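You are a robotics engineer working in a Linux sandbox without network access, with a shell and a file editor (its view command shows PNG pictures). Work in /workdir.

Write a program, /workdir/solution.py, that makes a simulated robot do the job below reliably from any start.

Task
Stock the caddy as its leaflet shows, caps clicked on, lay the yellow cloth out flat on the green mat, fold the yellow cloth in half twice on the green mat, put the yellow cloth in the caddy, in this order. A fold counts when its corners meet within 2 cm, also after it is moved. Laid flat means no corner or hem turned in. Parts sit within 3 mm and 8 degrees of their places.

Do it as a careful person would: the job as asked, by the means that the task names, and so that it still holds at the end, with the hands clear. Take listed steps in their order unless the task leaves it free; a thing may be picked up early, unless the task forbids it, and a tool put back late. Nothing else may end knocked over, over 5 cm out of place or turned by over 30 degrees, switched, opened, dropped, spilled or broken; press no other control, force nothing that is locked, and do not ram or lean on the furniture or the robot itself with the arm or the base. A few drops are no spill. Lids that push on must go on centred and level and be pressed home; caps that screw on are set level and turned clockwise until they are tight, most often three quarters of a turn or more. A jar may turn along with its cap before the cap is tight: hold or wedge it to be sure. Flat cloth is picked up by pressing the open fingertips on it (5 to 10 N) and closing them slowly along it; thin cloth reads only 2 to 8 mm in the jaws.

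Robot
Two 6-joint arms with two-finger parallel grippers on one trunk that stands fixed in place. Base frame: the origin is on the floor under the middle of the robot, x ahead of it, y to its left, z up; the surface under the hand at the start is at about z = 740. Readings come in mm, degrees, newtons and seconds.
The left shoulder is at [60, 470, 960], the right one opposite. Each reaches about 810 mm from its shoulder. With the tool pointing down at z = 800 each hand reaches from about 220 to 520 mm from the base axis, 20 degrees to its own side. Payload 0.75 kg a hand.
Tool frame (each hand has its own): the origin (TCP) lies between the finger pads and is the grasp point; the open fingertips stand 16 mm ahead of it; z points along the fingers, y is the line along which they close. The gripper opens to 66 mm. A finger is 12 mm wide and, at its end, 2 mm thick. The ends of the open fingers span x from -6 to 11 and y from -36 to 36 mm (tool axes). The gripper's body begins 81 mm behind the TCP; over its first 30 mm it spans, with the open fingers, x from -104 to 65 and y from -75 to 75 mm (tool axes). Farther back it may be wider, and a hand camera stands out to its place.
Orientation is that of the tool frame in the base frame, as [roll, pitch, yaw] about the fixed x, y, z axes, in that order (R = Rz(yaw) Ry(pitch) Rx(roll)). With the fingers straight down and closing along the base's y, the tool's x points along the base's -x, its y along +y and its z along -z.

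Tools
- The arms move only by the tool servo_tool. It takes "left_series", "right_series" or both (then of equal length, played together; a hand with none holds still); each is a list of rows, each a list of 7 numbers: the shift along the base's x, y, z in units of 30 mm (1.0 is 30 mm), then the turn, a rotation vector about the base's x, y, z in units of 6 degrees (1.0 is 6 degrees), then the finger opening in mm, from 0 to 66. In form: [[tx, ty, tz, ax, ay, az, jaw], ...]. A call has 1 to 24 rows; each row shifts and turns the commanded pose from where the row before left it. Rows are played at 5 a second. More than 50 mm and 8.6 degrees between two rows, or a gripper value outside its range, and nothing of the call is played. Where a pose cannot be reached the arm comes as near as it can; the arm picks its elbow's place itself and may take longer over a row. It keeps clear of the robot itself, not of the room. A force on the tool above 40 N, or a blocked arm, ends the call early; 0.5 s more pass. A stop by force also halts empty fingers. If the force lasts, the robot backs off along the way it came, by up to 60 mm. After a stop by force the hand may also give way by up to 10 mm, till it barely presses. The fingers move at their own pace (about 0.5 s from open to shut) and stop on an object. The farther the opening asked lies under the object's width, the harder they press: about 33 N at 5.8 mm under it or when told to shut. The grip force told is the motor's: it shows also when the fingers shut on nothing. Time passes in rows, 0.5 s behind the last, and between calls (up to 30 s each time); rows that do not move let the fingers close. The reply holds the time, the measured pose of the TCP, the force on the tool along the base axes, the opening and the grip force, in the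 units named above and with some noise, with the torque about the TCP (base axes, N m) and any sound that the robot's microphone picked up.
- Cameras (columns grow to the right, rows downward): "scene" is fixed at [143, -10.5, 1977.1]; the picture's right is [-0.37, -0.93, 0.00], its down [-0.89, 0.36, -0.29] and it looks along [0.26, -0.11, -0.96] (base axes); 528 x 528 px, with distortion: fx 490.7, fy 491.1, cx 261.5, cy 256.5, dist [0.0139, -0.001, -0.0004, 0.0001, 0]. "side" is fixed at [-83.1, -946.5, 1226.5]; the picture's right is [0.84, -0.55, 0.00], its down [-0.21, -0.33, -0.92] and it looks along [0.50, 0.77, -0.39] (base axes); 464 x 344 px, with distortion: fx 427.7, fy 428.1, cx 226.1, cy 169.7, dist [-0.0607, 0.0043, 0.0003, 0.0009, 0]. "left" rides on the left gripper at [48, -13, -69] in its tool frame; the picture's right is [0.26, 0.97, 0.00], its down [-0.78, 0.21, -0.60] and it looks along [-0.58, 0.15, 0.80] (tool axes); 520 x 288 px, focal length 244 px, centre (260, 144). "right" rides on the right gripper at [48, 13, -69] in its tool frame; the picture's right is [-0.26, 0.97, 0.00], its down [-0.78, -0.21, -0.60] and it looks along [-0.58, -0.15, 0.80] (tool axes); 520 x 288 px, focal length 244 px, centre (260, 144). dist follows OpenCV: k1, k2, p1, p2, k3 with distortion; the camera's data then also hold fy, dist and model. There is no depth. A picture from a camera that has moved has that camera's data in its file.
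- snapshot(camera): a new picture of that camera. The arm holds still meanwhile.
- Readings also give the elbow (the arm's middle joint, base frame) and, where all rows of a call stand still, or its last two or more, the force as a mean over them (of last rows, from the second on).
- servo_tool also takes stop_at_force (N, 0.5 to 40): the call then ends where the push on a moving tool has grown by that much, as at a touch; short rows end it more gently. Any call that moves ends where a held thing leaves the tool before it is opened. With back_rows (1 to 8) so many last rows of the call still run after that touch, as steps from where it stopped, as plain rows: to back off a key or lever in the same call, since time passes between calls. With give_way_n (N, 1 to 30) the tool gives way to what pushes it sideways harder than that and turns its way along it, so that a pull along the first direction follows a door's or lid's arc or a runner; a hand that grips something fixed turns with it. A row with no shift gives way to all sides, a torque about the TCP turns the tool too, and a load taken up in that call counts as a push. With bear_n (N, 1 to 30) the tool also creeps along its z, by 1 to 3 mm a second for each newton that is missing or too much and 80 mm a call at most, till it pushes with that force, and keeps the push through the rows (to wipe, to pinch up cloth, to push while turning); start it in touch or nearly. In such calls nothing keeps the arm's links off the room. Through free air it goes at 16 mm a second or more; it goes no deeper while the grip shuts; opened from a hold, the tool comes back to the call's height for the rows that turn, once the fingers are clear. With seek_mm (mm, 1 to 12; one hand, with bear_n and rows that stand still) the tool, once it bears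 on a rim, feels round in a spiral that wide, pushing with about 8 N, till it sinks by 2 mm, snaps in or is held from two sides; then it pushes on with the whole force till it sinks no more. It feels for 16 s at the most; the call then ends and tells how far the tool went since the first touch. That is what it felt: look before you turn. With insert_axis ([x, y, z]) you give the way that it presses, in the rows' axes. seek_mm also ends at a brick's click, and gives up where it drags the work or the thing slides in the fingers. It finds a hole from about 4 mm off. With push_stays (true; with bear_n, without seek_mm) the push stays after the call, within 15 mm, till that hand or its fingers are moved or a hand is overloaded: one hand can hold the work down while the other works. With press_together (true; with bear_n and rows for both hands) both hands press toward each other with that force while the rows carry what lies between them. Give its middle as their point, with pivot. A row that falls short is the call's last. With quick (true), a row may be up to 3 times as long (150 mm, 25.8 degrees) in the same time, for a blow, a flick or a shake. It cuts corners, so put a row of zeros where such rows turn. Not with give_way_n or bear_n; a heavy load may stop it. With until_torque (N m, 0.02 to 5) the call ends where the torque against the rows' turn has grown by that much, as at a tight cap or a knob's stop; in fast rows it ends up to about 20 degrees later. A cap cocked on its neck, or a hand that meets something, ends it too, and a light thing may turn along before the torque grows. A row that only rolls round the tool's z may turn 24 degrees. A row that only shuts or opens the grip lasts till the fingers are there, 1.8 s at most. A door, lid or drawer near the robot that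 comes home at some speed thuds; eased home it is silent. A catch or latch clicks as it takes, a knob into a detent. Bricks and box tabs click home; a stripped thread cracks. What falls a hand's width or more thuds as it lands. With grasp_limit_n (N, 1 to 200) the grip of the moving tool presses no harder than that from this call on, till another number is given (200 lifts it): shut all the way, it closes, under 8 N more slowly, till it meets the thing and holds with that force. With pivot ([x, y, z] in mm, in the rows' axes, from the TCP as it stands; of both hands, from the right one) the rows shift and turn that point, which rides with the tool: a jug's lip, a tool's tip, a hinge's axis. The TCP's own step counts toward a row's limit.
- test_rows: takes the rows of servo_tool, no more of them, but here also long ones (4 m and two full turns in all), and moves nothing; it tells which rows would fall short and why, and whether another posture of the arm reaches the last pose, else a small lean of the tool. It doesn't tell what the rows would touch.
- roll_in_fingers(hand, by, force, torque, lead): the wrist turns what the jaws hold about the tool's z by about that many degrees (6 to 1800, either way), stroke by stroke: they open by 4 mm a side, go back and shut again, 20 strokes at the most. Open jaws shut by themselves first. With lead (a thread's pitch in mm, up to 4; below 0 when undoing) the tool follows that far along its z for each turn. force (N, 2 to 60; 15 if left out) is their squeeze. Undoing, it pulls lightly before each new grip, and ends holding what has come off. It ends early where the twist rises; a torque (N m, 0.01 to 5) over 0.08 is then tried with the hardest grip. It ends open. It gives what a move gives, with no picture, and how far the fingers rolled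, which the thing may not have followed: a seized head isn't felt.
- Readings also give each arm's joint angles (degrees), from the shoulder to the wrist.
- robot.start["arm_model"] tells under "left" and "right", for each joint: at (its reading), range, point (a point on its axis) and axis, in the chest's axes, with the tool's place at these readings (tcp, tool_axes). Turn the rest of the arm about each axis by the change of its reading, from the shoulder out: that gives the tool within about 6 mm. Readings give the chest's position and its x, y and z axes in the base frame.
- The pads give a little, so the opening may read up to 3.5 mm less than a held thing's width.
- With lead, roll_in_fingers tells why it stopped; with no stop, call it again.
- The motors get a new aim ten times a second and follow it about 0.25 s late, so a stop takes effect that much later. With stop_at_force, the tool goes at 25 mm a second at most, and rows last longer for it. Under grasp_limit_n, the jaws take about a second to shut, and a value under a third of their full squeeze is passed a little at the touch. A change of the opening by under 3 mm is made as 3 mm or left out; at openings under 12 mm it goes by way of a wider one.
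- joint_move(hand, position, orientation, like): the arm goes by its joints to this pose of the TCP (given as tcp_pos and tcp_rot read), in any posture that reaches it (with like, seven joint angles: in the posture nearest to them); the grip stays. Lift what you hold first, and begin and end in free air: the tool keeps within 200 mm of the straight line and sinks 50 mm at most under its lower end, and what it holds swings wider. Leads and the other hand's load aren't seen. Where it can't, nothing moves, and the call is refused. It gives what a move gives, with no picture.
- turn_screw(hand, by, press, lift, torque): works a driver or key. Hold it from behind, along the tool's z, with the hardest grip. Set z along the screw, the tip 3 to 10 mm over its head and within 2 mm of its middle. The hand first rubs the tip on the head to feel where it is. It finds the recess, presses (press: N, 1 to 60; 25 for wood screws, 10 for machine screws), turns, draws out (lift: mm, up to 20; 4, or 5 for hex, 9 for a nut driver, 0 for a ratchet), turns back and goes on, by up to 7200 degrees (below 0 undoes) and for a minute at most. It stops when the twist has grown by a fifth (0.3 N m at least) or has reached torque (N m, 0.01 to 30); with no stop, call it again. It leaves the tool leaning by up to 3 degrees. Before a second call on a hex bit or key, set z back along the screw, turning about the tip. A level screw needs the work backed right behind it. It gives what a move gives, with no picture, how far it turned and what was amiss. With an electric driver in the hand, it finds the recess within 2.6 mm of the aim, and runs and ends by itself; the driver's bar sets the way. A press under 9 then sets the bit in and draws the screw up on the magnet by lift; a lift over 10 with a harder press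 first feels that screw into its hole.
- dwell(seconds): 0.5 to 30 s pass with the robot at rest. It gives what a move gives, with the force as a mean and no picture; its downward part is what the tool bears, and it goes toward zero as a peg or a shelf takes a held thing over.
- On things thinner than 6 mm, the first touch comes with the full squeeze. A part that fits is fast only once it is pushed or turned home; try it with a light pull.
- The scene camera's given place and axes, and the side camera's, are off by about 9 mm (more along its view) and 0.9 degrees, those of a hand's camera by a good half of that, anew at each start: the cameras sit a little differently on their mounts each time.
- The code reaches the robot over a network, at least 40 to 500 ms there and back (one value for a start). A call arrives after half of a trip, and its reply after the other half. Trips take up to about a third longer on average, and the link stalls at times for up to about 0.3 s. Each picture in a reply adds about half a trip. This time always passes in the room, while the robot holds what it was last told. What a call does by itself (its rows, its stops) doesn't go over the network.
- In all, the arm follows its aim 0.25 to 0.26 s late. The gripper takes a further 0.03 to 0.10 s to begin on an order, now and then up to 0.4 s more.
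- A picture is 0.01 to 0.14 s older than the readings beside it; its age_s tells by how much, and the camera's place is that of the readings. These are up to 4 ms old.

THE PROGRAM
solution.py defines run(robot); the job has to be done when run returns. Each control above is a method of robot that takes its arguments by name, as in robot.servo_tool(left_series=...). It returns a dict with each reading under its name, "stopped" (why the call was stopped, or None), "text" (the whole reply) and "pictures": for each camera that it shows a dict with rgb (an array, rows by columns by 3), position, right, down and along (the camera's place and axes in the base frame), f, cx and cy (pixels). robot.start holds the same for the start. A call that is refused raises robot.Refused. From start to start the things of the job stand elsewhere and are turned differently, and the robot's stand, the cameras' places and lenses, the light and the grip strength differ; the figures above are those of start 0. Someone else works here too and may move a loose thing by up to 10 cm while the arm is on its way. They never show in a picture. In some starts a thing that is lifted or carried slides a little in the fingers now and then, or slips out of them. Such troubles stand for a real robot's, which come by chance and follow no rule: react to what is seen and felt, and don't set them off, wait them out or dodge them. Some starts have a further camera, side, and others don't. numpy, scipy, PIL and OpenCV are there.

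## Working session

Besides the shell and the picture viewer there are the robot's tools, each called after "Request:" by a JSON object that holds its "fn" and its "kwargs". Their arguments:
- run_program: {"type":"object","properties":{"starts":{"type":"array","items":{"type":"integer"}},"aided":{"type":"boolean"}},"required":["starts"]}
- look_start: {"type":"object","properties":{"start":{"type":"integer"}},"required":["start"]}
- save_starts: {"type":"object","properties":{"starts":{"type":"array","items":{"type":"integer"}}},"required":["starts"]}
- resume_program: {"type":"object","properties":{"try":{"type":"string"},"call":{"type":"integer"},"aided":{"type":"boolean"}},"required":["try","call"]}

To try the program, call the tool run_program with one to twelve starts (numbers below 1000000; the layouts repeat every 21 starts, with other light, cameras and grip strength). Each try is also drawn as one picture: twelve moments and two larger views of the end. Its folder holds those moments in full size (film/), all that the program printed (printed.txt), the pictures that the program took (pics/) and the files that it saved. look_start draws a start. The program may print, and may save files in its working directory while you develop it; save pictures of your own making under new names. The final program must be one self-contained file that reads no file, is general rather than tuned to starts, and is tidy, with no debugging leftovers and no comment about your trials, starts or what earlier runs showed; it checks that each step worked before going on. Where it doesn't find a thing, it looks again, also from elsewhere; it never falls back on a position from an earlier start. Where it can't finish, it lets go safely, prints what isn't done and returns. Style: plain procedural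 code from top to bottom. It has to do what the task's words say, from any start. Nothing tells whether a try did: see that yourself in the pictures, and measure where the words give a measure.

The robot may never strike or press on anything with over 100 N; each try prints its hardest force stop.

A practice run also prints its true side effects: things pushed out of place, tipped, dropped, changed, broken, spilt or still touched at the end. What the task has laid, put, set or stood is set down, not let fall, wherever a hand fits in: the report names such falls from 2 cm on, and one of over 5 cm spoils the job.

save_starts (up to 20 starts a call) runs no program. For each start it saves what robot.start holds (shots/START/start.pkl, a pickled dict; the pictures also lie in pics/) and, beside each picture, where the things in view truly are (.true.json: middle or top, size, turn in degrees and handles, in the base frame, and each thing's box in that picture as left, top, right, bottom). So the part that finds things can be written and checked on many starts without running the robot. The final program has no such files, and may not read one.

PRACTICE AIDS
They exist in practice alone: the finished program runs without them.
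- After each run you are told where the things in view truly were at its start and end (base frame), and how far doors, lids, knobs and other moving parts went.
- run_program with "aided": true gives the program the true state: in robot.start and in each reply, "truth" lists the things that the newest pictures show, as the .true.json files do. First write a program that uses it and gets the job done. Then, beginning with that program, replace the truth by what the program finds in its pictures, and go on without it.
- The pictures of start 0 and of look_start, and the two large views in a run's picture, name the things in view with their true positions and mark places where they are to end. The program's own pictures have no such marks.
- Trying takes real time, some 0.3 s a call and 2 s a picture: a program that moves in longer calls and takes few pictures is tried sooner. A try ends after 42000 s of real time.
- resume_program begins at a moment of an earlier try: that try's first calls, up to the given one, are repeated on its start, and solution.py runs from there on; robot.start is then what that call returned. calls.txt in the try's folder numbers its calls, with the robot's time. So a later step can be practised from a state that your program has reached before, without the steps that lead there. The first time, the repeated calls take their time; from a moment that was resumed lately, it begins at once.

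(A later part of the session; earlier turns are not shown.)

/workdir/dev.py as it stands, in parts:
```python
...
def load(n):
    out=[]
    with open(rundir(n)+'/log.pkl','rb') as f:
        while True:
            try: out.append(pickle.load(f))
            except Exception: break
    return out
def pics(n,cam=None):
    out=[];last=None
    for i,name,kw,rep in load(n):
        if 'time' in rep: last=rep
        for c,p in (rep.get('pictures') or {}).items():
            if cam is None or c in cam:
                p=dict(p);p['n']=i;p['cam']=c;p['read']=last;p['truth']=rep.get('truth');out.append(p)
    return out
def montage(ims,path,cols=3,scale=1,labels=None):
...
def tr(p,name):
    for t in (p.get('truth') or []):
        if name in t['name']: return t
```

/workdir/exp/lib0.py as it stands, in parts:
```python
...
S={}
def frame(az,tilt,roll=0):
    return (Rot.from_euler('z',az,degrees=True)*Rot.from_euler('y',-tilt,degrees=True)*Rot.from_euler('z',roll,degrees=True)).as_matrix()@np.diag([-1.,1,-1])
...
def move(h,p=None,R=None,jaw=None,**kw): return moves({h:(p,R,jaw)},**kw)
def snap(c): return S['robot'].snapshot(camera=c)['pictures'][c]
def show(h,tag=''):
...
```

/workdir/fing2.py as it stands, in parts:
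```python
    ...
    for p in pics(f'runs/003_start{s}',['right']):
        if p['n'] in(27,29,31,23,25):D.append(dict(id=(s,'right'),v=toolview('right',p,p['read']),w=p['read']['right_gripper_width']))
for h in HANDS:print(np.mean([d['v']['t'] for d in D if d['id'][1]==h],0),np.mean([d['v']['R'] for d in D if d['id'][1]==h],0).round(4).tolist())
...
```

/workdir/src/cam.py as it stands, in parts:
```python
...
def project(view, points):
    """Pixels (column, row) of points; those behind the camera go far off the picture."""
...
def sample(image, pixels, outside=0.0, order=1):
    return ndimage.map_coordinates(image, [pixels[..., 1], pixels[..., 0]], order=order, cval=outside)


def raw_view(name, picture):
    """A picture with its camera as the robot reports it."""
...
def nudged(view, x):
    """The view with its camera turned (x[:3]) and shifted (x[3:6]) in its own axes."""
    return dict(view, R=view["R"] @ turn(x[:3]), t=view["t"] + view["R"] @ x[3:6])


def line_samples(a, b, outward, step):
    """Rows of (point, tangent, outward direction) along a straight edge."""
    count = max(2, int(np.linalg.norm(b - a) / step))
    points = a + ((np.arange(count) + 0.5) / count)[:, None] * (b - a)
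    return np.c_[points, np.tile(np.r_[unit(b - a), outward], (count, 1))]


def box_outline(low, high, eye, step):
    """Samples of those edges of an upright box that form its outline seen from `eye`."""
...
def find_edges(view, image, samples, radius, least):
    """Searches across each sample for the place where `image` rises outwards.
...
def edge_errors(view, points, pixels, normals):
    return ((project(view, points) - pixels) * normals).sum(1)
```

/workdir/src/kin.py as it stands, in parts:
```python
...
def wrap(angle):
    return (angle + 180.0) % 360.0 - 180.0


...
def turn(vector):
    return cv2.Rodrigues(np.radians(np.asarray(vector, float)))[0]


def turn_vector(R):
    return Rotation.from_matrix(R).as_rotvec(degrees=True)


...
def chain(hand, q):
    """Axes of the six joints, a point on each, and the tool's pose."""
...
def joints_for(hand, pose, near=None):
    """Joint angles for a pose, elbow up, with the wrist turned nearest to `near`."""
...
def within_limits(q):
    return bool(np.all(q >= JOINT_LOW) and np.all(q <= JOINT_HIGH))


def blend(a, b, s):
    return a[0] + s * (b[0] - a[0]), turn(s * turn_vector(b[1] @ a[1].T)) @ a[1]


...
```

```bash
cd /workdir
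cat > src/motion.py <<'E'
# ---------------------------------------------------------------- moving the arms

PLAY = np.array([0.1, 0.75, 0.42, 0.5, 0.25, 0.1])  # how far each joint trails its command through friction


class Stuck(Exception):
    """The step at hand cannot be carried on."""


def call(tool, **arguments):
    try:
        reply = getattr(S["robot"], tool)(**arguments)
    except S["robot"].Refused as refusal:
        raise Stuck(f"{tool} was refused: {refusal}")
    if "time" in reply:
        S["reading"] = reply
    return reply


def reading(hand, name):
    return S["reading"][f"{hand}_{name}"]


def read_joints(hand):
    mirror = 1 if hand == "right" else -1
    return np.delete(reading(hand, "joint angles"), 2) * np.array([mirror, 1, 1, mirror, 1, mirror])


def tool_pose(hand):
    """Where the tool truly is: the readings with the calibration applied."""
    q, model = read_joints(hand), S["model"][hand]
    p, R = chain(hand, q + model[:6])[2]
    return p + model[6:9] + reading(hand, "tcp_pos") - chain(hand, q)[2][0], R


def true_joints(hand):
    return joints_at(hand, tool_pose(hand), read_joints(hand))


def joints_at(hand, pose, near=None):
    return joints_for(hand, (pose[0] - S["model"][hand][6:9], pose[1]), near)


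def reachable(hand, pose):
    return within_limits(joints_at(hand, pose))


def rows_for(hand, joints, jaws):
    """Rows that lead a hand from where it is through these joint angles, making up for friction."""
    q, play = true_joints(hand), S["play"][hand]
    offset = S["model"][hand][:6]
    last = chain(hand, q - offset + PLAY * play)[2]
    rows = []
    for goal, jaw in zip(joints, jaws):
        play = np.clip(play + (goal - q) / 0.15, -1, 1)
        q = goal
        pose = chain(hand, q - offset + PLAY * play)[2]
        rows.append(np.r_[(pose[0] - last[0]) / 30, turn_vector(pose[1] @ last[1].T) / 6, jaw])
        last = pose
    S["play"][hand] = play
    return np.array(rows)


def send(rows, **options):
    """Plays rows for one hand or both. True if all of them ran."""
    count = len(next(iter(rows.values())))
    split = {hand: [] for hand in rows}
    for i in range(count):
        parts = max(int(max(np.linalg.norm(r[i, :3]) * 30 / 49, np.linalg.norm(r[i, 3:6]) * 6 / 8.4)) + 1
                    for r in rows.values())
        for hand, r in rows.items():
            split[hand] += [[float(v) for v in (*(r[i, :6] / parts), r[i, 6])]] * parts
    for first in range(0, len(next(iter(split.values()))), 24):
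        series = {hand + "_series": r[first:first + 24] for hand, r in split.items()}
        reply = call("servo_tool", **series, **options)
        S["sounds"] += " ".join(str(value) for key, value in reply.items() if "sound" in key or "heard" in key)
        if reply["stopped"] or any("out of reach" in key for key in reply):
            dbg("STOP", reply["stopped"], [(k, v) for k, v in reply.items() if "out of reach" in k])
            for hand in rows:
                S["play"][hand] = np.zeros(6)
            return False
    return True


def steps_between(a, b, step):
    turned = np.linalg.norm(turn_vector(b[1] @ a[1].T))
    return int(max(np.linalg.norm(b[0] - a[0]) / step, turned / min(7.0, step / 3))) + 1


def follow(paths, step=38.0, jaws=None, **options):
    """Moves hands in straight lines through their lists of poses, in time with each other."""
    S["jaw"].update(jaws or {})
    last = {hand: tool_pose(hand) for hand in paths}
    joints = {hand: [true_joints(hand)] for hand in paths}
    for goals in zip(*paths.values()):
        goals = dict(zip(paths, goals))
        count = max(steps_between(last[hand], goals[hand], step) for hand in paths)
        for hand in paths:
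            for k in range(1, count + 1):
                joints[hand].append(joints_at(hand, blend(last[hand], goals[hand], k / count), joints[hand][-1]))
        last = goals
    return send({hand: rows_for(hand, q[1:], [S["jaw"][hand]] * len(q)) for hand, q in joints.items()}, **options)


def go(hand, *poses, jaw=None, **options):
    return follow({hand: poses}, jaws=None if jaw is None else {hand: jaw}, **options)


def swing(goals, jaw=None):
    """Moves hands through free air by their joints, which also unwinds the wrists."""
    ends = {hand: (true_joints(hand), joints_at(hand, pose)) for hand, pose in goals.items()}
    count = 1
    for hand, (a, b) in ends.items():
        way = [chain(hand, a + (b - a) * s)[2] for s in np.linspace(0, 1, 7)]
        count = max(count, int(6 * max(max(np.linalg.norm(v[0] - u[0]) / 44,
                                           np.linalg.norm(turn_vector(v[1] @ u[1].T)) / 7.8)
                                       for u, v in zip(way, way[1:]))) + 1)
        if jaw is not None:
            S["jaw"][hand] = jaw
    shares = np.arange(1, count + 1)[:, None] / count
    send({hand: rows_for(hand, a + (b - a) * shares, [S["jaw"][hand]] * count) for hand, (a, b) in ends.items()})
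    for hand, pose in goals.items():
        if np.abs(true_joints(hand) - ends[hand][1]).max() > 25:
            p, R = chain(hand, ends[hand][1] - S["model"][hand][:6])[2]
            mirror = 1 if hand == "right" else -1
            like = np.insert(ends[hand][1] * np.array([mirror, 1, 1, mirror, 1, mirror]), 2, 0.0)
            call("joint_move", hand=hand, position=p.tolist(), like=like.tolist(),
                 orientation=Rotation.from_matrix(R).as_euler("xyz", degrees=True).tolist())


def settle(goals, within=1.5, tries=3):
    """Repeats a short move until the soft joints have brought the tools to their poses."""
    for _ in range(tries):
        off = {hand: [pose] for hand, pose in goals.items() if np.linalg.norm(tool_pose(hand)[0] - pose[0]) > within}
        if off:
            follow(off)


def still(hands, jaws, **options):
    """Rows that only work the fingers, one for each opening in `jaws`."""
    for hand in hands:
        S["jaw"][hand] = jaws[-1]
    return send({hand: np.c_[np.zeros((len(jaws), 6)), jaws] for hand in hands}, **options)


def shifted(pose, by):
    return pose[0] + by, pose[1]


def pose_with(point, place, R):
    """The pose that brings a point given in the tool's frame to a place."""
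    return place - R @ point, R

E
cat > src/calib.py <<'E'
# ---------------------------------------------------------------- colours

def hue_sat_val(view):
    """Hue in degrees, saturation and brightness, with the camera's colour cast taken out once it is known."""
    if "hsv" not in view:
        rgb = view["rgb"].astype(np.float32) * S["gain"].get(view["name"], np.ones(3)).astype(np.float32) / 255
        view["hsv"] = cv2.split(cv2.cvtColor(cv2.GaussianBlur(rgb, (0, 0), 0.7), cv2.COLOR_RGB2HSV))
    return view["hsv"]


def ramp(value, low, high):
    return np.clip((value - low) / (high - low), 0, 1)


def hue_near(hue, middle, width, soft=4.0):
    return ramp(width - np.abs(wrap(hue - middle)), -soft, soft)


def mat_colour(view):
    hue, sat, val = hue_sat_val(view)
    return hue_near(hue, 152, 35) * ramp(sat, 0.15, 0.25) * ramp(val, 0.1, 0.16)


def mat_brightness(view):
    on_mat = mat_colour(view) > 0.9
    return float(np.median(hue_sat_val(view)[2][on_mat])) if on_mat.sum() > 200 else 0.4


# ---------------------------------------------------------------- the caddy, and calibration on it

# In the caddy's own frame: origin under its middle, x towards the rack.
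CADDY_LOW, CADDY_HIGH = np.array([-133.0, -100, 0]), np.array([133.0, 100, 28])
RACK_LOW, RACK_HIGH = np.array([72.0, -97, 4]), np.array([130.0, 97, 27])
TRAY_MIDDLE = np.array([-29.0, 0, 4])
MODEL_SPREAD = np.array([1.0, 0.8, 0.8, 2.5, 2.5, 2.5, 4, 4, 4, 0.4, 0.4, 0.4, 4, 4, 7])


def from_caddy(points, caddy=None):
    x, y, yaw = S["caddy"] if caddy is None else caddy
    return points @ turn([0, 0, yaw]).T + [x, y, TABLE]


def to_caddy(points, caddy=None):
    x, y, yaw = S["caddy"] if caddy is None else caddy
    return (points - [x, y, TABLE]) @ turn([0, 0, yaw])


def camera_in_tool(hand):
    side = 1 if hand == "right" else -1
    u, _, v = np.linalg.svd([[-0.2557 * side, -0.7759, -0.5768], [0.9668, -0.205 * side, -0.1526 * side],
                             [0, -0.5967, 0.8025]])
    return {"R": u @ v, "t": np.array([48, 12.7 * side, -69.5])}


def finger_outline(opening):
    """Samples of the fingertips' edges that the hand's own camera sees, in the tool's frame."""
    out = []
    for side in (-1, 1):
        y = opening / 2
        far, near = np.array([0.1, side * (y + 0.35), 16]), np.array([10.0, side * (y + 0.55), 16.4])
        inner, outer = np.array([-0.347, side * 0.09, -1]), np.array([0.216, side * 0.4, -1])
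        back = near + [0, side * 0.5, 0]
        out += [line_samples(far + inner, far + 25 * inner, [-1, -side, 0], 2),
                line_samples(0.9 * far + 0.1 * near, 0.15 * far + 0.85 * near, [0, -side, 3], 1),
                line_samples(back + outer, back + 19 * outer, [1, side, 1], 2)]
    return np.vstack(out)


def clear_of_fingers(view, opening):
    camera = nudged(dict(view, **camera_in_tool(view["name"])), S["model"][view["name"]][9:])
    hidden = np.zeros(view["rgb"].shape[:2], np.uint8)
    for side in (-1, 1):
        finger = np.array([[0, 0, 16], [10, 1, 16.5], [-24, 6, -54], [24, 27, -44], [22, 22, -26], [-20, 25, -54]])
        pixels = project(camera, (finger + [0, opening / 2, 0]) * [1, side, 1])
        cv2.fillConvexPoly(hidden, cv2.convexHull(np.clip(pixels, -3000, 3000).astype(np.int32)), 1)
    margin = 9 if view["name"] in S["gain"] else 31
    return (1 - cv2.dilate(hidden, np.ones((margin, margin), np.uint8))).astype(np.float32)


def calibrated(raw, model):
    """A hand camera's view put right by a model: six joint offsets, a shift, and the camera's seat."""
    axes, points, _ = raw["chain"]
    view = nudged(raw, model[9:])
    for axis, point, offset in list(zip(axes, points, model))[::-1]:
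        R = turn(axis * offset)
        view["R"], view["t"] = R @ view["R"], point + R @ (view["t"] - point)
    view["t"] = view["t"] + model[6:9]
    return view


def look(name):
    raw = raw_view(name, call("snapshot", camera=name)["pictures"][name])
    if name not in HANDS:
        return nudged(raw, S["model"][name])
    raw["chain"] = chain(name, read_joints(name))
    raw["free"] = clear_of_fingers(raw, reading(name, "gripper_width"))
    return dict(calibrated(raw, S["model"][name]), raw=raw)


def fit_mount(hand, views):
    """Finds how the camera sits on the hand from the outline of the open fingers."""
    background = np.max([view["rgb"].max(2) for view in views], 0)
    image = cv2.GaussianBlur(np.minimum(background, 130).astype(np.float32), (0, 0), 0.7)
    camera = dict(views[0], **camera_in_tool(hand), free=np.ones(image.shape, np.float32))
    samples, x = finger_outline(OPEN), np.zeros(6)
    for radius in (40, 25, 12, 6, 3):
        pixels, normals, found = find_edges(nudged(camera, x), image, samples, radius, 6)
        edges = samples[found, :3], pixels[found], normals[found]
        x = least_squares(lambda x: np.r_[softened(edge_errors(nudged(camera, x), *edges), radius / 6),
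                                          0.5 * x / MODEL_SPREAD[9:]], x).x
    S["model"][hand][9:] = x
    S["fingers"][hand] = camera, edges


def softened(errors, scale):
    """Errors whose squares grow ever more slowly beyond `scale`, so that strays count little."""
    return np.sign(errors) * scale * np.sqrt(np.log1p((errors / scale)**2))


def grid(xs, ys, z):
    return np.array([[x, y, z] for x in xs for y in ys], float)


def caddy_patches(view):
    """Pairs of points on and round the caddy and a map of the colour that belongs there."""
    _, sat, val = hue_sat_val(view)
    level = mat_brightness(view)
    white = ramp(sat, 0.28, 0.18) * ramp(val, 0.9 * level, 1.2 * level)
    dark = ramp(val, 0.75 * level, 0.55 * level) * ramp(sat, 0.6, 0.45)
    around = np.vstack([grid(np.linspace(-130, 110, 8), (-116, 116), 10), grid([-152], np.linspace(-90, 90, 6), 10)])
    patches = [(grid(np.linspace(-120, 52, 6), np.linspace(-88, 88, 6), 8), white),
               (grid((80, 101, 122), np.linspace(-88, 88, 8), 27), dark), (around, mat_colour(view))]
    return [(points, np.where(view["free"] > 0, cv2.blur(colour, (3, 3)), 0.4)) for points, colour in patches]


def search_caddy(view):
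    """The caddy's place (x, y, yaw) that best explains a view, and its score from 0 to 1."""
    patches = caddy_patches(view)
    best, score = np.array([520.0, -150.0, 0.0]), 0.0
    for reach, step, yaws in ((330, 15, np.arange(-24, 25, 8)), (16, 4, np.arange(-6, 7, 2))):
        shifts = grid(*[np.arange(-reach, reach + 1, step)] * 2, 0)
        centre, score = best, 0.0
        for yaw in yaws:
            caddy = centre + [0, 0, yaw]
            scores = np.mean([sample(colour, project(view, from_caddy(points, caddy) + shifts[:, None]), 0.3, 0).mean(1)
                              for points, colour in patches], 0)
            if scores.max() > score:
                best, score = caddy + shifts[scores.argmax()], scores.max()
    return best, score


def aimed_at_caddy(view, reach):
    """The view with its camera turned so that the caddy appears where it is known to be."""
    patches = [(from_caddy(points), colour) for points, colour in caddy_patches(view)]
    angles = np.linspace(-reach, reach, 13)
    tries = [nudged(view, np.array([a, b, c, 0, 0, 0])) for a in angles for b in angles for c in angles[2:11:2]]
    return max(tries, key=lambda v: sum(sample(colour, project(v, points), 0.4, 0).mean() for points, colour in patches))


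def caddy_edges(view, radius, caddy=None):
    """Points of the caddy's outline and the rack's, in the caddy's frame, with their pixels and normals."""
    eye = to_caddy(view["t"], caddy)
    shell, rack = box_outline(CADDY_LOW, CADDY_HIGH, eye, 6), box_outline(RACK_LOW, RACK_HIGH, eye, 4)
    at_rim = eye + (rack[:, :3] - eye) * ((CADDY_HIGH[2] - eye[2]) / (rack[:, 2:3] - eye[2]))
    rack = rack[(np.abs(at_rim[:, :2]) < RACK_HIGH[:2] + 0.5).all(1)]
    shell[:, 6:] *= -1
    samples = np.vstack([shell, rack])
    R = turn([0, 0, (S["caddy"] if caddy is None else caddy)[2]])
    placed = np.c_[from_caddy(samples[:, :3], caddy), samples[:, 3:6] @ R.T, samples[:, 6:] @ R.T]
    image = cv2.GaussianBlur(view["rgb"].min(2).astype(np.float32), (0, 0), 0.6)
    pixels, normals, found = find_edges(view, image, placed, radius, 10)
    return samples[found, :3], pixels[found], normals[found]


def fitted_to_caddy(view, radii, spread=(3, 3, 3, 12, 12, 12)):
    """The view with its camera moved so that the caddy's outline fits, and the edges that agree."""
    x = np.zeros(6)
    for radius in radii:
        points, pixels, normals = caddy_edges(nudged(view, x), radius)
        placed = from_caddy(points)
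        x = least_squares(lambda x: np.r_[softened(edge_errors(nudged(view, x), placed, pixels, normals), radius / 5),
                                          x / spread], x).x
    good = np.abs(edge_errors(nudged(view, x), placed, pixels, normals)) < 1.0
    return nudged(view, x), (points[good], pixels[good], normals[good])


def adjust(hand, sightings, free_caddy):
    """Fits a hand's model, and if asked the caddy's place, to the edges seen in several views."""
    camera, fingers = S["fingers"][hand]

    def errors(x):
        caddy = S["caddy"] + x[15:] * free_caddy
        seen = [edge_errors(calibrated(raw, x[:15]), from_caddy(points, caddy), pixels, normals)
                for raw, (points, pixels, normals) in sightings]
        return np.r_[0.35 * softened(np.concatenate(seen), 1.0),
                     softened(edge_errors(nudged(camera, x[9:15]), *fingers), 0.5),
                     0.6 * x[:15] / MODEL_SPREAD, 0.001 * x[15:]]

    x = least_squares(errors, np.r_[S["model"][hand], 0, 0, 0], x_scale="jac").x
    S["model"][hand], S["caddy"] = x[:15], S["caddy"] + x[15:] * free_caddy


def learn_colour_cast(name, views):
    floor = from_caddy(grid(np.linspace(-95, 40, 8), np.linspace(-65, 65, 8), 4))
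    seen = []
    for view in views:
        pixels = project(view, floor)
        rgb = np.stack([sample(view["rgb"][..., c], pixels, order=0) for c in range(3)], 1).astype(float)
        seen += [c / c.mean() for c, free in zip(rgb, sample(view["free"], pixels, order=0))
                 if free and 0.7 * c.max() < c.min() and 90 < c.max() < 250]
    S["gain"][name] = 1 / np.median(seen, 0) if len(seen) > 10 else np.ones(3)


def calibrate_from(hand, views, free_caddy):
    """Calibrates an arm from its camera's views of the caddy. Returns the number of views that fit well."""
    raws = [view["raw"] for view in views]
    fit_mount(hand, raws)
    S["gain"][hand] = np.ones(3)
    for raw in raws:
        raw["free"] = clear_of_fingers(raw, OPEN)
    sightings = []
    for raw in raws:
        view = calibrated(raw, S["model"][hand])
        rough = aimed_at_caddy(view, 4.5 if sightings else 8)
        edges = max((fitted_to_caddy(v, (9, 6, 4, 2.5))[1] for v in (view, rough)), key=lambda e: len(e[0]))
        if len(edges[0]) > 60:
            sightings.append((raw, edges))
            adjust(hand, sightings, free_caddy)
    for radius in (4, 2.5):
        sightings = [(raw, caddy_edges(calibrated(raw, S["model"][hand]), radius)) for raw in raws]
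        adjust(hand, sightings, free_caddy)
    views = [calibrated(raw, S["model"][hand]) for raw in raws]
    learn_colour_cast(hand, views)
    agreeing = [(np.abs(edge_errors(view, from_caddy(points), pixels, normals)) < 1).sum()
                for view, (_, (points, pixels, normals)) in zip(views, sightings)]
    dbg("calib", hand, S["model"][hand].round(1), S["caddy"].round(1), np.array(agreeing), np.array([len(s[1][0]) for s in sightings]), S["gain"][hand].round(2).tolist())
    return views, sum(count > 60 for count in agreeing)


def begin(robot):
    S.clear()
    S.update(robot=robot, reading=robot.start, sounds="", gain={}, fingers={}, jaw={hand: OPEN for hand in HANDS},
             play={hand: np.zeros(6) for hand in HANDS},
             model={"left": np.zeros(15), "right": np.zeros(15), "scene": np.zeros(6), "side": np.zeros(6)})

E
cat > offl.py <<'E'
# offline helpers: load the source modules without a robot
from dev import *
import os
def dbg(*a):
    if not QUIET: print(*a)
QUIET=False
for m in ('kin','cam','motion','calib','parts','stock','cloth','fold'):
    if os.path.exists(f'/workdir/src/{m}.py'): exec(open(f'/workdir/src/{m}.py').read())
class FakeRobot:
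    Refused=RuntimeError
    def __init__(s,start): s.start=start
    def snapshot(s,camera): return {'pictures':{camera:s.pic}}
def view_of(p):
    S['reading']=p['read'];S['robot'].pic=p
    v=look(p['cam']);v['n']=p['n'];v['truth']=p.get('truth');return v
def fresh(run):
    L=load(run);begin(FakeRobot(L[0][3]));return L
def dots(im,px,c=(255,0,255),r=1):
    for u in np.reshape(px,(-1,2)):
        if abs(u).max()<2000: cv2.circle(im,(int(u[0]*16),int(u[1]*16)),int(r*16),c,-1,cv2.LINE_AA,4)
    return im
E
cat > t1.py <<'E'
from offl import *
import time
for st in(1,2,3,4):
    r=f'runs/003_start{st}';L=fresh(r);t=time.time()
    V=[view_of(p) for p in pics(r,['right']) if p['n'] in(3,5,7,11,17,21,23,27)]
    print(st,search_caddy(V[0]),search_caddy(view_of(pics(r,['scene'])[0])),tr(L[0][3],'white cl')['centre'],time.time()-t)
    S['caddy']=search_caddy(V[0])[0]
    calibrate_from('right',V,1)
    V=[view_of(p) for p in pics(r,['left']) if p['n']>0]
    calibrate_from('left',V,0);print(time.time()-t)
E
python3 t1.py
```

```text
1 (array([ 524., -262.,    2.]), np.float32(0.8324513)) (array([ 497., -251.,   -4.]), np.float32(0.6928695)) [500.0, -260.0, 754.0] 0.41498613357543945
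calib right [ 0.  -0.3  0.   1.9  2.4  0.3  0.   0.  -2.7  0.4  0.   0.   1.3 -0.6  7. ] [ 488.8 -255.2    0.7] [227 162 162 122 142 139 234 188] [228 162 162 123 142 139 234 202] [1.0, 0.99, 1.01]
calib left [ 2.6  1.5 -0.8 -3.4  5.9  6.8  9.3 -3.  -0.9  0.6  0.3 -0.6 -2.6  1.8 -3.3] [ 488.8 -255.2    0.7] [97 32 11  4 65] [110  60  30   7 122] [0.98, 0.99, 1.03]
6.789478063583374
2 (array([ 498., -195.,    0.]), np.float32(0.77767926)) (array([ 512., -221.,    0.]), np.float32(0.8546757)) [500.0, -210.0, 754.0] 0.3249514102935791
calib right [ 0.  -0.1 -0.3 -1.1  1.3  2.1  0.  -0.  -3.7 -0.1 -0.6  0.4  0.9  0.2 -1.1] [ 497.3 -211.9   -0.2] [190 168 151 117 136 144 218 174] [191 168 151 119 138 144 221 181] [1.03, 0.99, 0.98]
calib left [-0.8 -0.   0.4  1.9 -2.  -0.3 -4.1 -4.  -0.3  0.3  0.  -0.4 -0.5 -3.1 16.4] [ 497.3 -211.9   -0.2] [203 193 140 187 191] [203 194 143 190 194] [1.06, 0.98, 0.97]
5.259878396987915
3 (array([ 546., -277.,   -2.]), np.float32(0.8890035)) (array([ 546., -262.,    0.]), np.float32(0.90532327)) [550.0, -260.0, 754.0] 0.2847321033477783
calib right [ 0.   0.2 -0.7  1.8 -0.3 -3.1  0.   0.  -2.1  0.4 -0.1  0.1 -4.3  3.9 -7.5] [ 551.4 -254.4    0.5] [248 212 148 152 146 137 208 203] [259 224 157 158 146 138 208 224] [0.98, 0.97, 1.06]
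calib left [ 0.5 -0.5  0.7  0.8 -0.7 -1.9 -7.7 14.9 -0.3  0.1 -0.6 -0.3  0.7  0.9  7.1] [ 551.4 -254.4    0.5] [151  89  96 103 105] [153 110 102 107 124] [0.97, 0.97, 1.06]
6.803694009780884
4 (array([ 509., -266.,    0.]), np.float32(0.82265025)) (array([ 479., -232.,    0.]), np.float32(0.888006)) [500.0, -260.0, 754.0] 0.3146545886993408
calib right [-0.  -0.3 -0.   2.4 -0.3  0.6 -0.  -0.  -3.1  0.  -0.1  0.6 -3.5 -2.1  3.5] [ 498.1 -252.3    0.6] [181 178 148 117 138 110 204 178] [181 178 148 120 138 110 204 199] [0.96, 0.98, 1.06]
calib left [  0.2  -0.2   0.1   4.1   0.7  -0.  -11.7  15.   -5.2  -0.5   0.1  -0.1  -0.1  -2.7  -1.1] [ 498.1 -252.3    0.6] [134 111  74  84 157] [149 131  74  84 174] [0.95, 0.98, 1.08]
6.391935348510742
```

```bash
cd /workdir; sed -i 's/MODEL_SPREAD = np.array(\[1.0, 0.8, 0.8, 2.5, 2.5, 2.5, 4, 4, 4,/MODEL_SPREAD = np.array([1.2, 0.8, 0.8, 2.5, 2.5, 2.5, 10, 10, 4,/' src/calib.py; cat > t1.py <<'E'
from offl import *
ims=[]
for st in(1,3):
    r=f'runs/003_start{st}';L=fresh(r)
    V=[view_of(p) for p in pics(r,['right']) if p['n'] in(3,5,7,11,17,21,23,27)]
    S['caddy']=search_caddy(V[0])[0]
    calibrate_from('right',V,1)
    V=[view_of(p) for p in pics(r,['left']) if p['n']>0]
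    V,_=calibrate_from('left',V,0)
    for v in (V[0],V[2],V[4]):
        im=(v['rgb']*(.6+.4*v['free'][...,None])).astype(np.uint8);e=caddy_edges(v,3);dots(im,project(v,from_caddy(e[0])),r=.5);ims.append(im[::-1,::-1][:200,120:440])
montage(ims,'v/a.jpg',3,1.6)
E
python3 t1.py
```

```text
calib right [-0.  -0.3  0.   1.9  2.4  0.3  0.   0.  -2.7  0.4  0.   0.   1.3 -0.6  7. ] [ 488.8 -255.2    0.7] [227 162 162 122 142 139 234 188] [228 162 162 123 142 139 234 202] [1.0, 0.99, 1.01]
calib left [ 2.3 -0.5 -1.3 -4.3 11.2  5.7 27.3  5.9  3.5  0.8 -0.1 -0.7 -1.8  2.1 -3.4] [ 488.8 -255.2    0.7] [103  25  19   5 117] [118  52  53  11 141] [0.98, 0.99, 1.03]
calib right [ 0.   0.2 -0.7  1.8 -0.3 -3.1  0.   0.  -2.1  0.4 -0.1  0.1 -4.3  3.9 -7.5] [ 551.4 -254.4    0.5] [248 212 148 152 146 137 208 203] [259 224 157 158 146 138 208 224] [0.98, 0.97, 1.06]
calib left [-0.5  0.1  0.7  0.5 -2.4 -1.3  0.5 36.  -7.  -0.8 -1.3 -0.5  1.8 -0.3  6.9] [ 551.4 -254.4    0.5] [162 126  87  77  78] [185 157 119 114 127] [0.97, 0.97, 1.06]
```

View /workdir/v/a.jpg

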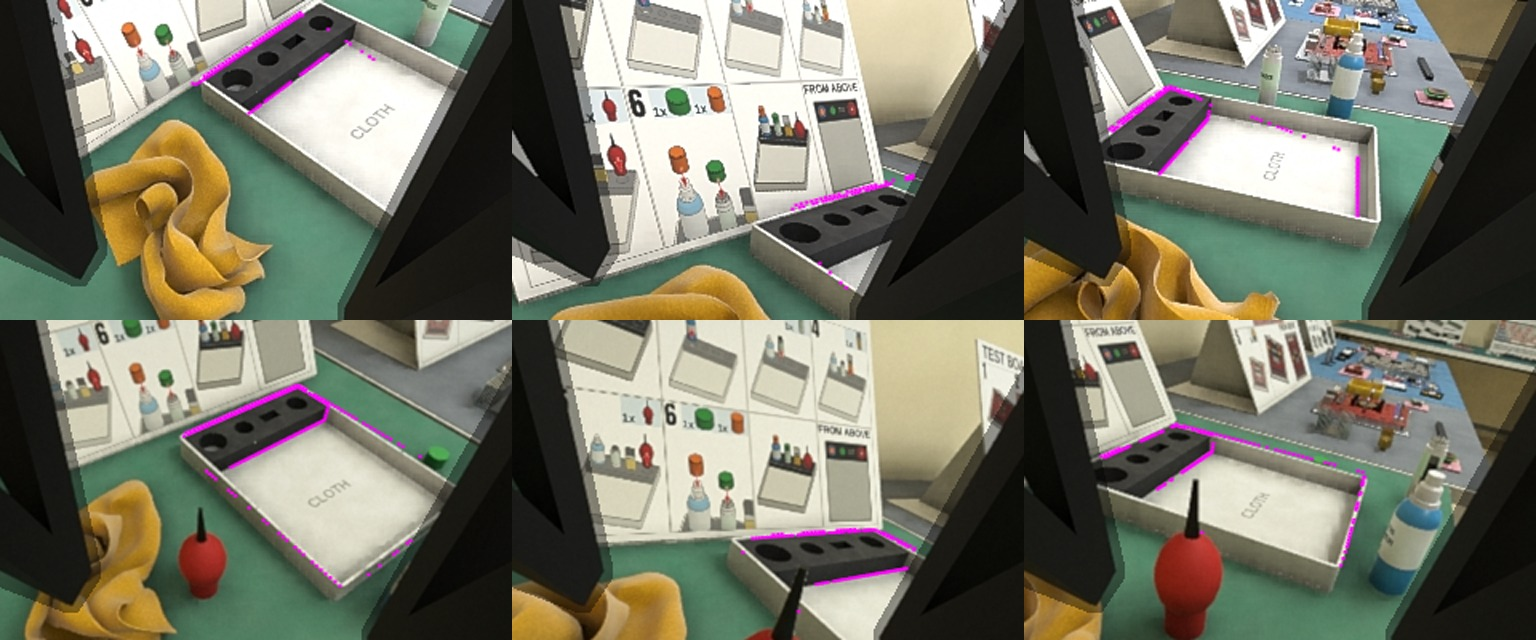

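```bash
cd /workdir && ls -la . src exp runs v | head -120
```

```text
.:
total 1640
drwxr-xr-x  9 agent agent    4096 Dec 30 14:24 .
drwxr-xr-x 22 root  root     4096 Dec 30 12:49 ..
-rw-r--r--  1 agent agent     172 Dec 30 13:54 build.py
-rw-r--r--  1 agent agent 1565738 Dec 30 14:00 cal1.pkl
-rw-r--r--  1 agent agent    4965 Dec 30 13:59 cal1.py
-rw-r--r--  1 agent agent     885 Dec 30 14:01 cal2.py
-rw-r--r--  1 agent agent    1886 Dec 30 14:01 cal3.py
-rw-r--r--  1 agent agent    1601 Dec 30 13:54 dev.py
-rw-r--r--  1 agent agent    1149 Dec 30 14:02 devlog.py
-rw-r--r--  1 agent agent     436 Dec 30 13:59 err.txt
drwxr-xr-x  2 agent agent    4096 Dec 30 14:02 exp
-rw-r--r--  1 agent agent     762 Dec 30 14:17 fing.py
-rw-r--r--  1 agent agent    3514 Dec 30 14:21 fing2.py
-rw-r--r--  1 agent agent     857 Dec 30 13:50 m2.py
-rw-r--r--  1 agent agent    1016 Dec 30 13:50 mont.py
-rw-r--r--  1 agent agent     831 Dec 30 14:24 offl.py
drwxr-xr-x  2 agent agent    4096 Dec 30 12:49 pics
-rw-r--r--  1 agent agent    1208 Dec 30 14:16 reg.py
drwxr-xr-x 10 agent agent    4096 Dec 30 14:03 runs
drwxr-xr-x 22 agent agent    4096 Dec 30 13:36 shots
-rw-r--r--  1 agent agent    5593 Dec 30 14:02 solution.py
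drwxr-xr-x  2 agent agent    4096 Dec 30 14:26 src
drwxr-xr-x  3 agent agent    4096 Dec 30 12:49 start0
-rw-r--r--  1 agent agent     551 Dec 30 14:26 t1.py
drwxr-xr-x  2 agent agent    4096 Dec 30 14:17 v

exp:
total 20
drwxr-xr-x 2 agent agent 4096 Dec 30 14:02 .
drwxr-xr-x 9 agent agent 4096 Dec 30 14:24 ..
-rw-r--r-- 1 agent agent  864 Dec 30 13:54 e1.py
-rw-r--r-- 1 agent agent 1620 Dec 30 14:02 e2.py
-rw-r--r-- 1 agent agent 2822 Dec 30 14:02 lib0.py

runs:
total 40
drwxr-xr-x 10 agent agent 4096 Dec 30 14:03 .
drwxr-xr-x  9 agent agent 4096 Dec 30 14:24 ..
drwxr-xr-x  4 agent agent 4096 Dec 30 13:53 002_start0
drwxr-xr-x  4 agent agent 4096 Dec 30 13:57 003_start1
drwxr-xr-x  4 agent agent 4096 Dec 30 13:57 003_start2
drwxr-xr-x  4 agent agent 4096 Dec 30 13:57 003_start3
drwxr-xr-x  4 agent agent 4096 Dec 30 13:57 003_start4
drwxr-xr-x  4 agent agent 4096 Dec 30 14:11 004_start16
drwxr-xr-x  4 agent agent 4096 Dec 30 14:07 004_start6
drwxr-xr-x  4 agent agent 4096 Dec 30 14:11 004_start7

src:
total 44
drwxr-xr-x 2 agent agent  4096 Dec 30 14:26 .
drwxr-xr-x 9 agent agent  4096 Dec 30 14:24 ..
-rw-r--r-- 1 agent agent 11926 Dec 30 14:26 calib.py
-rw-r--r-- 1 agent agent  4515 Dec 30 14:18 cam.py
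-rw-r--r-- 1 agent agent  4175 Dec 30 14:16 kin.py
-rw-r--r-- 1 agent agent  6220 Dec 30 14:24 motion.py

v:
total 6296
drwxr-xr-x 2 agent agent   4096 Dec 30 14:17 .
drwxr-xr-x 9 agent agent   4096 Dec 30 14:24 ..
-rw-r--r-- 1 agent agent 220222 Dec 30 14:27 a.jpg
-rw-r--r-- 1 agent agent 142506 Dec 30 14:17 b.jpg
-rw-r--r-- 1 agent agent 419124 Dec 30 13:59 c1.jpg
-rw-r--r-- 1 agent agent 424132 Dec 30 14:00 c2.jpg
-rw-r--r-- 1 agent agent 419778 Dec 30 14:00 c3.jpg
-rw-r--r-- 1 agent agent 364520 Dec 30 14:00 c4.jpg
-rw-r--r-- 1 agent agent 593128 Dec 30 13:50 m0.jpg
-rw-r--r-- 1 agent agent 591471 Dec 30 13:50 m12.jpg
-rw-r--r-- 1 agent agent 590793 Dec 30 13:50 m16.jpg
-rw-r--r-- 1 agent agent 600225 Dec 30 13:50 m4.jpg
-rw-r--r-- 1 agent agent 682296 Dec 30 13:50 m8.jpg
-rw-r--r-- 1 agent agent 577264 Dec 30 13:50 right.jpg
-rw-r--r-- 1 agent agent 792544 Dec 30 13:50 side.jpg
```

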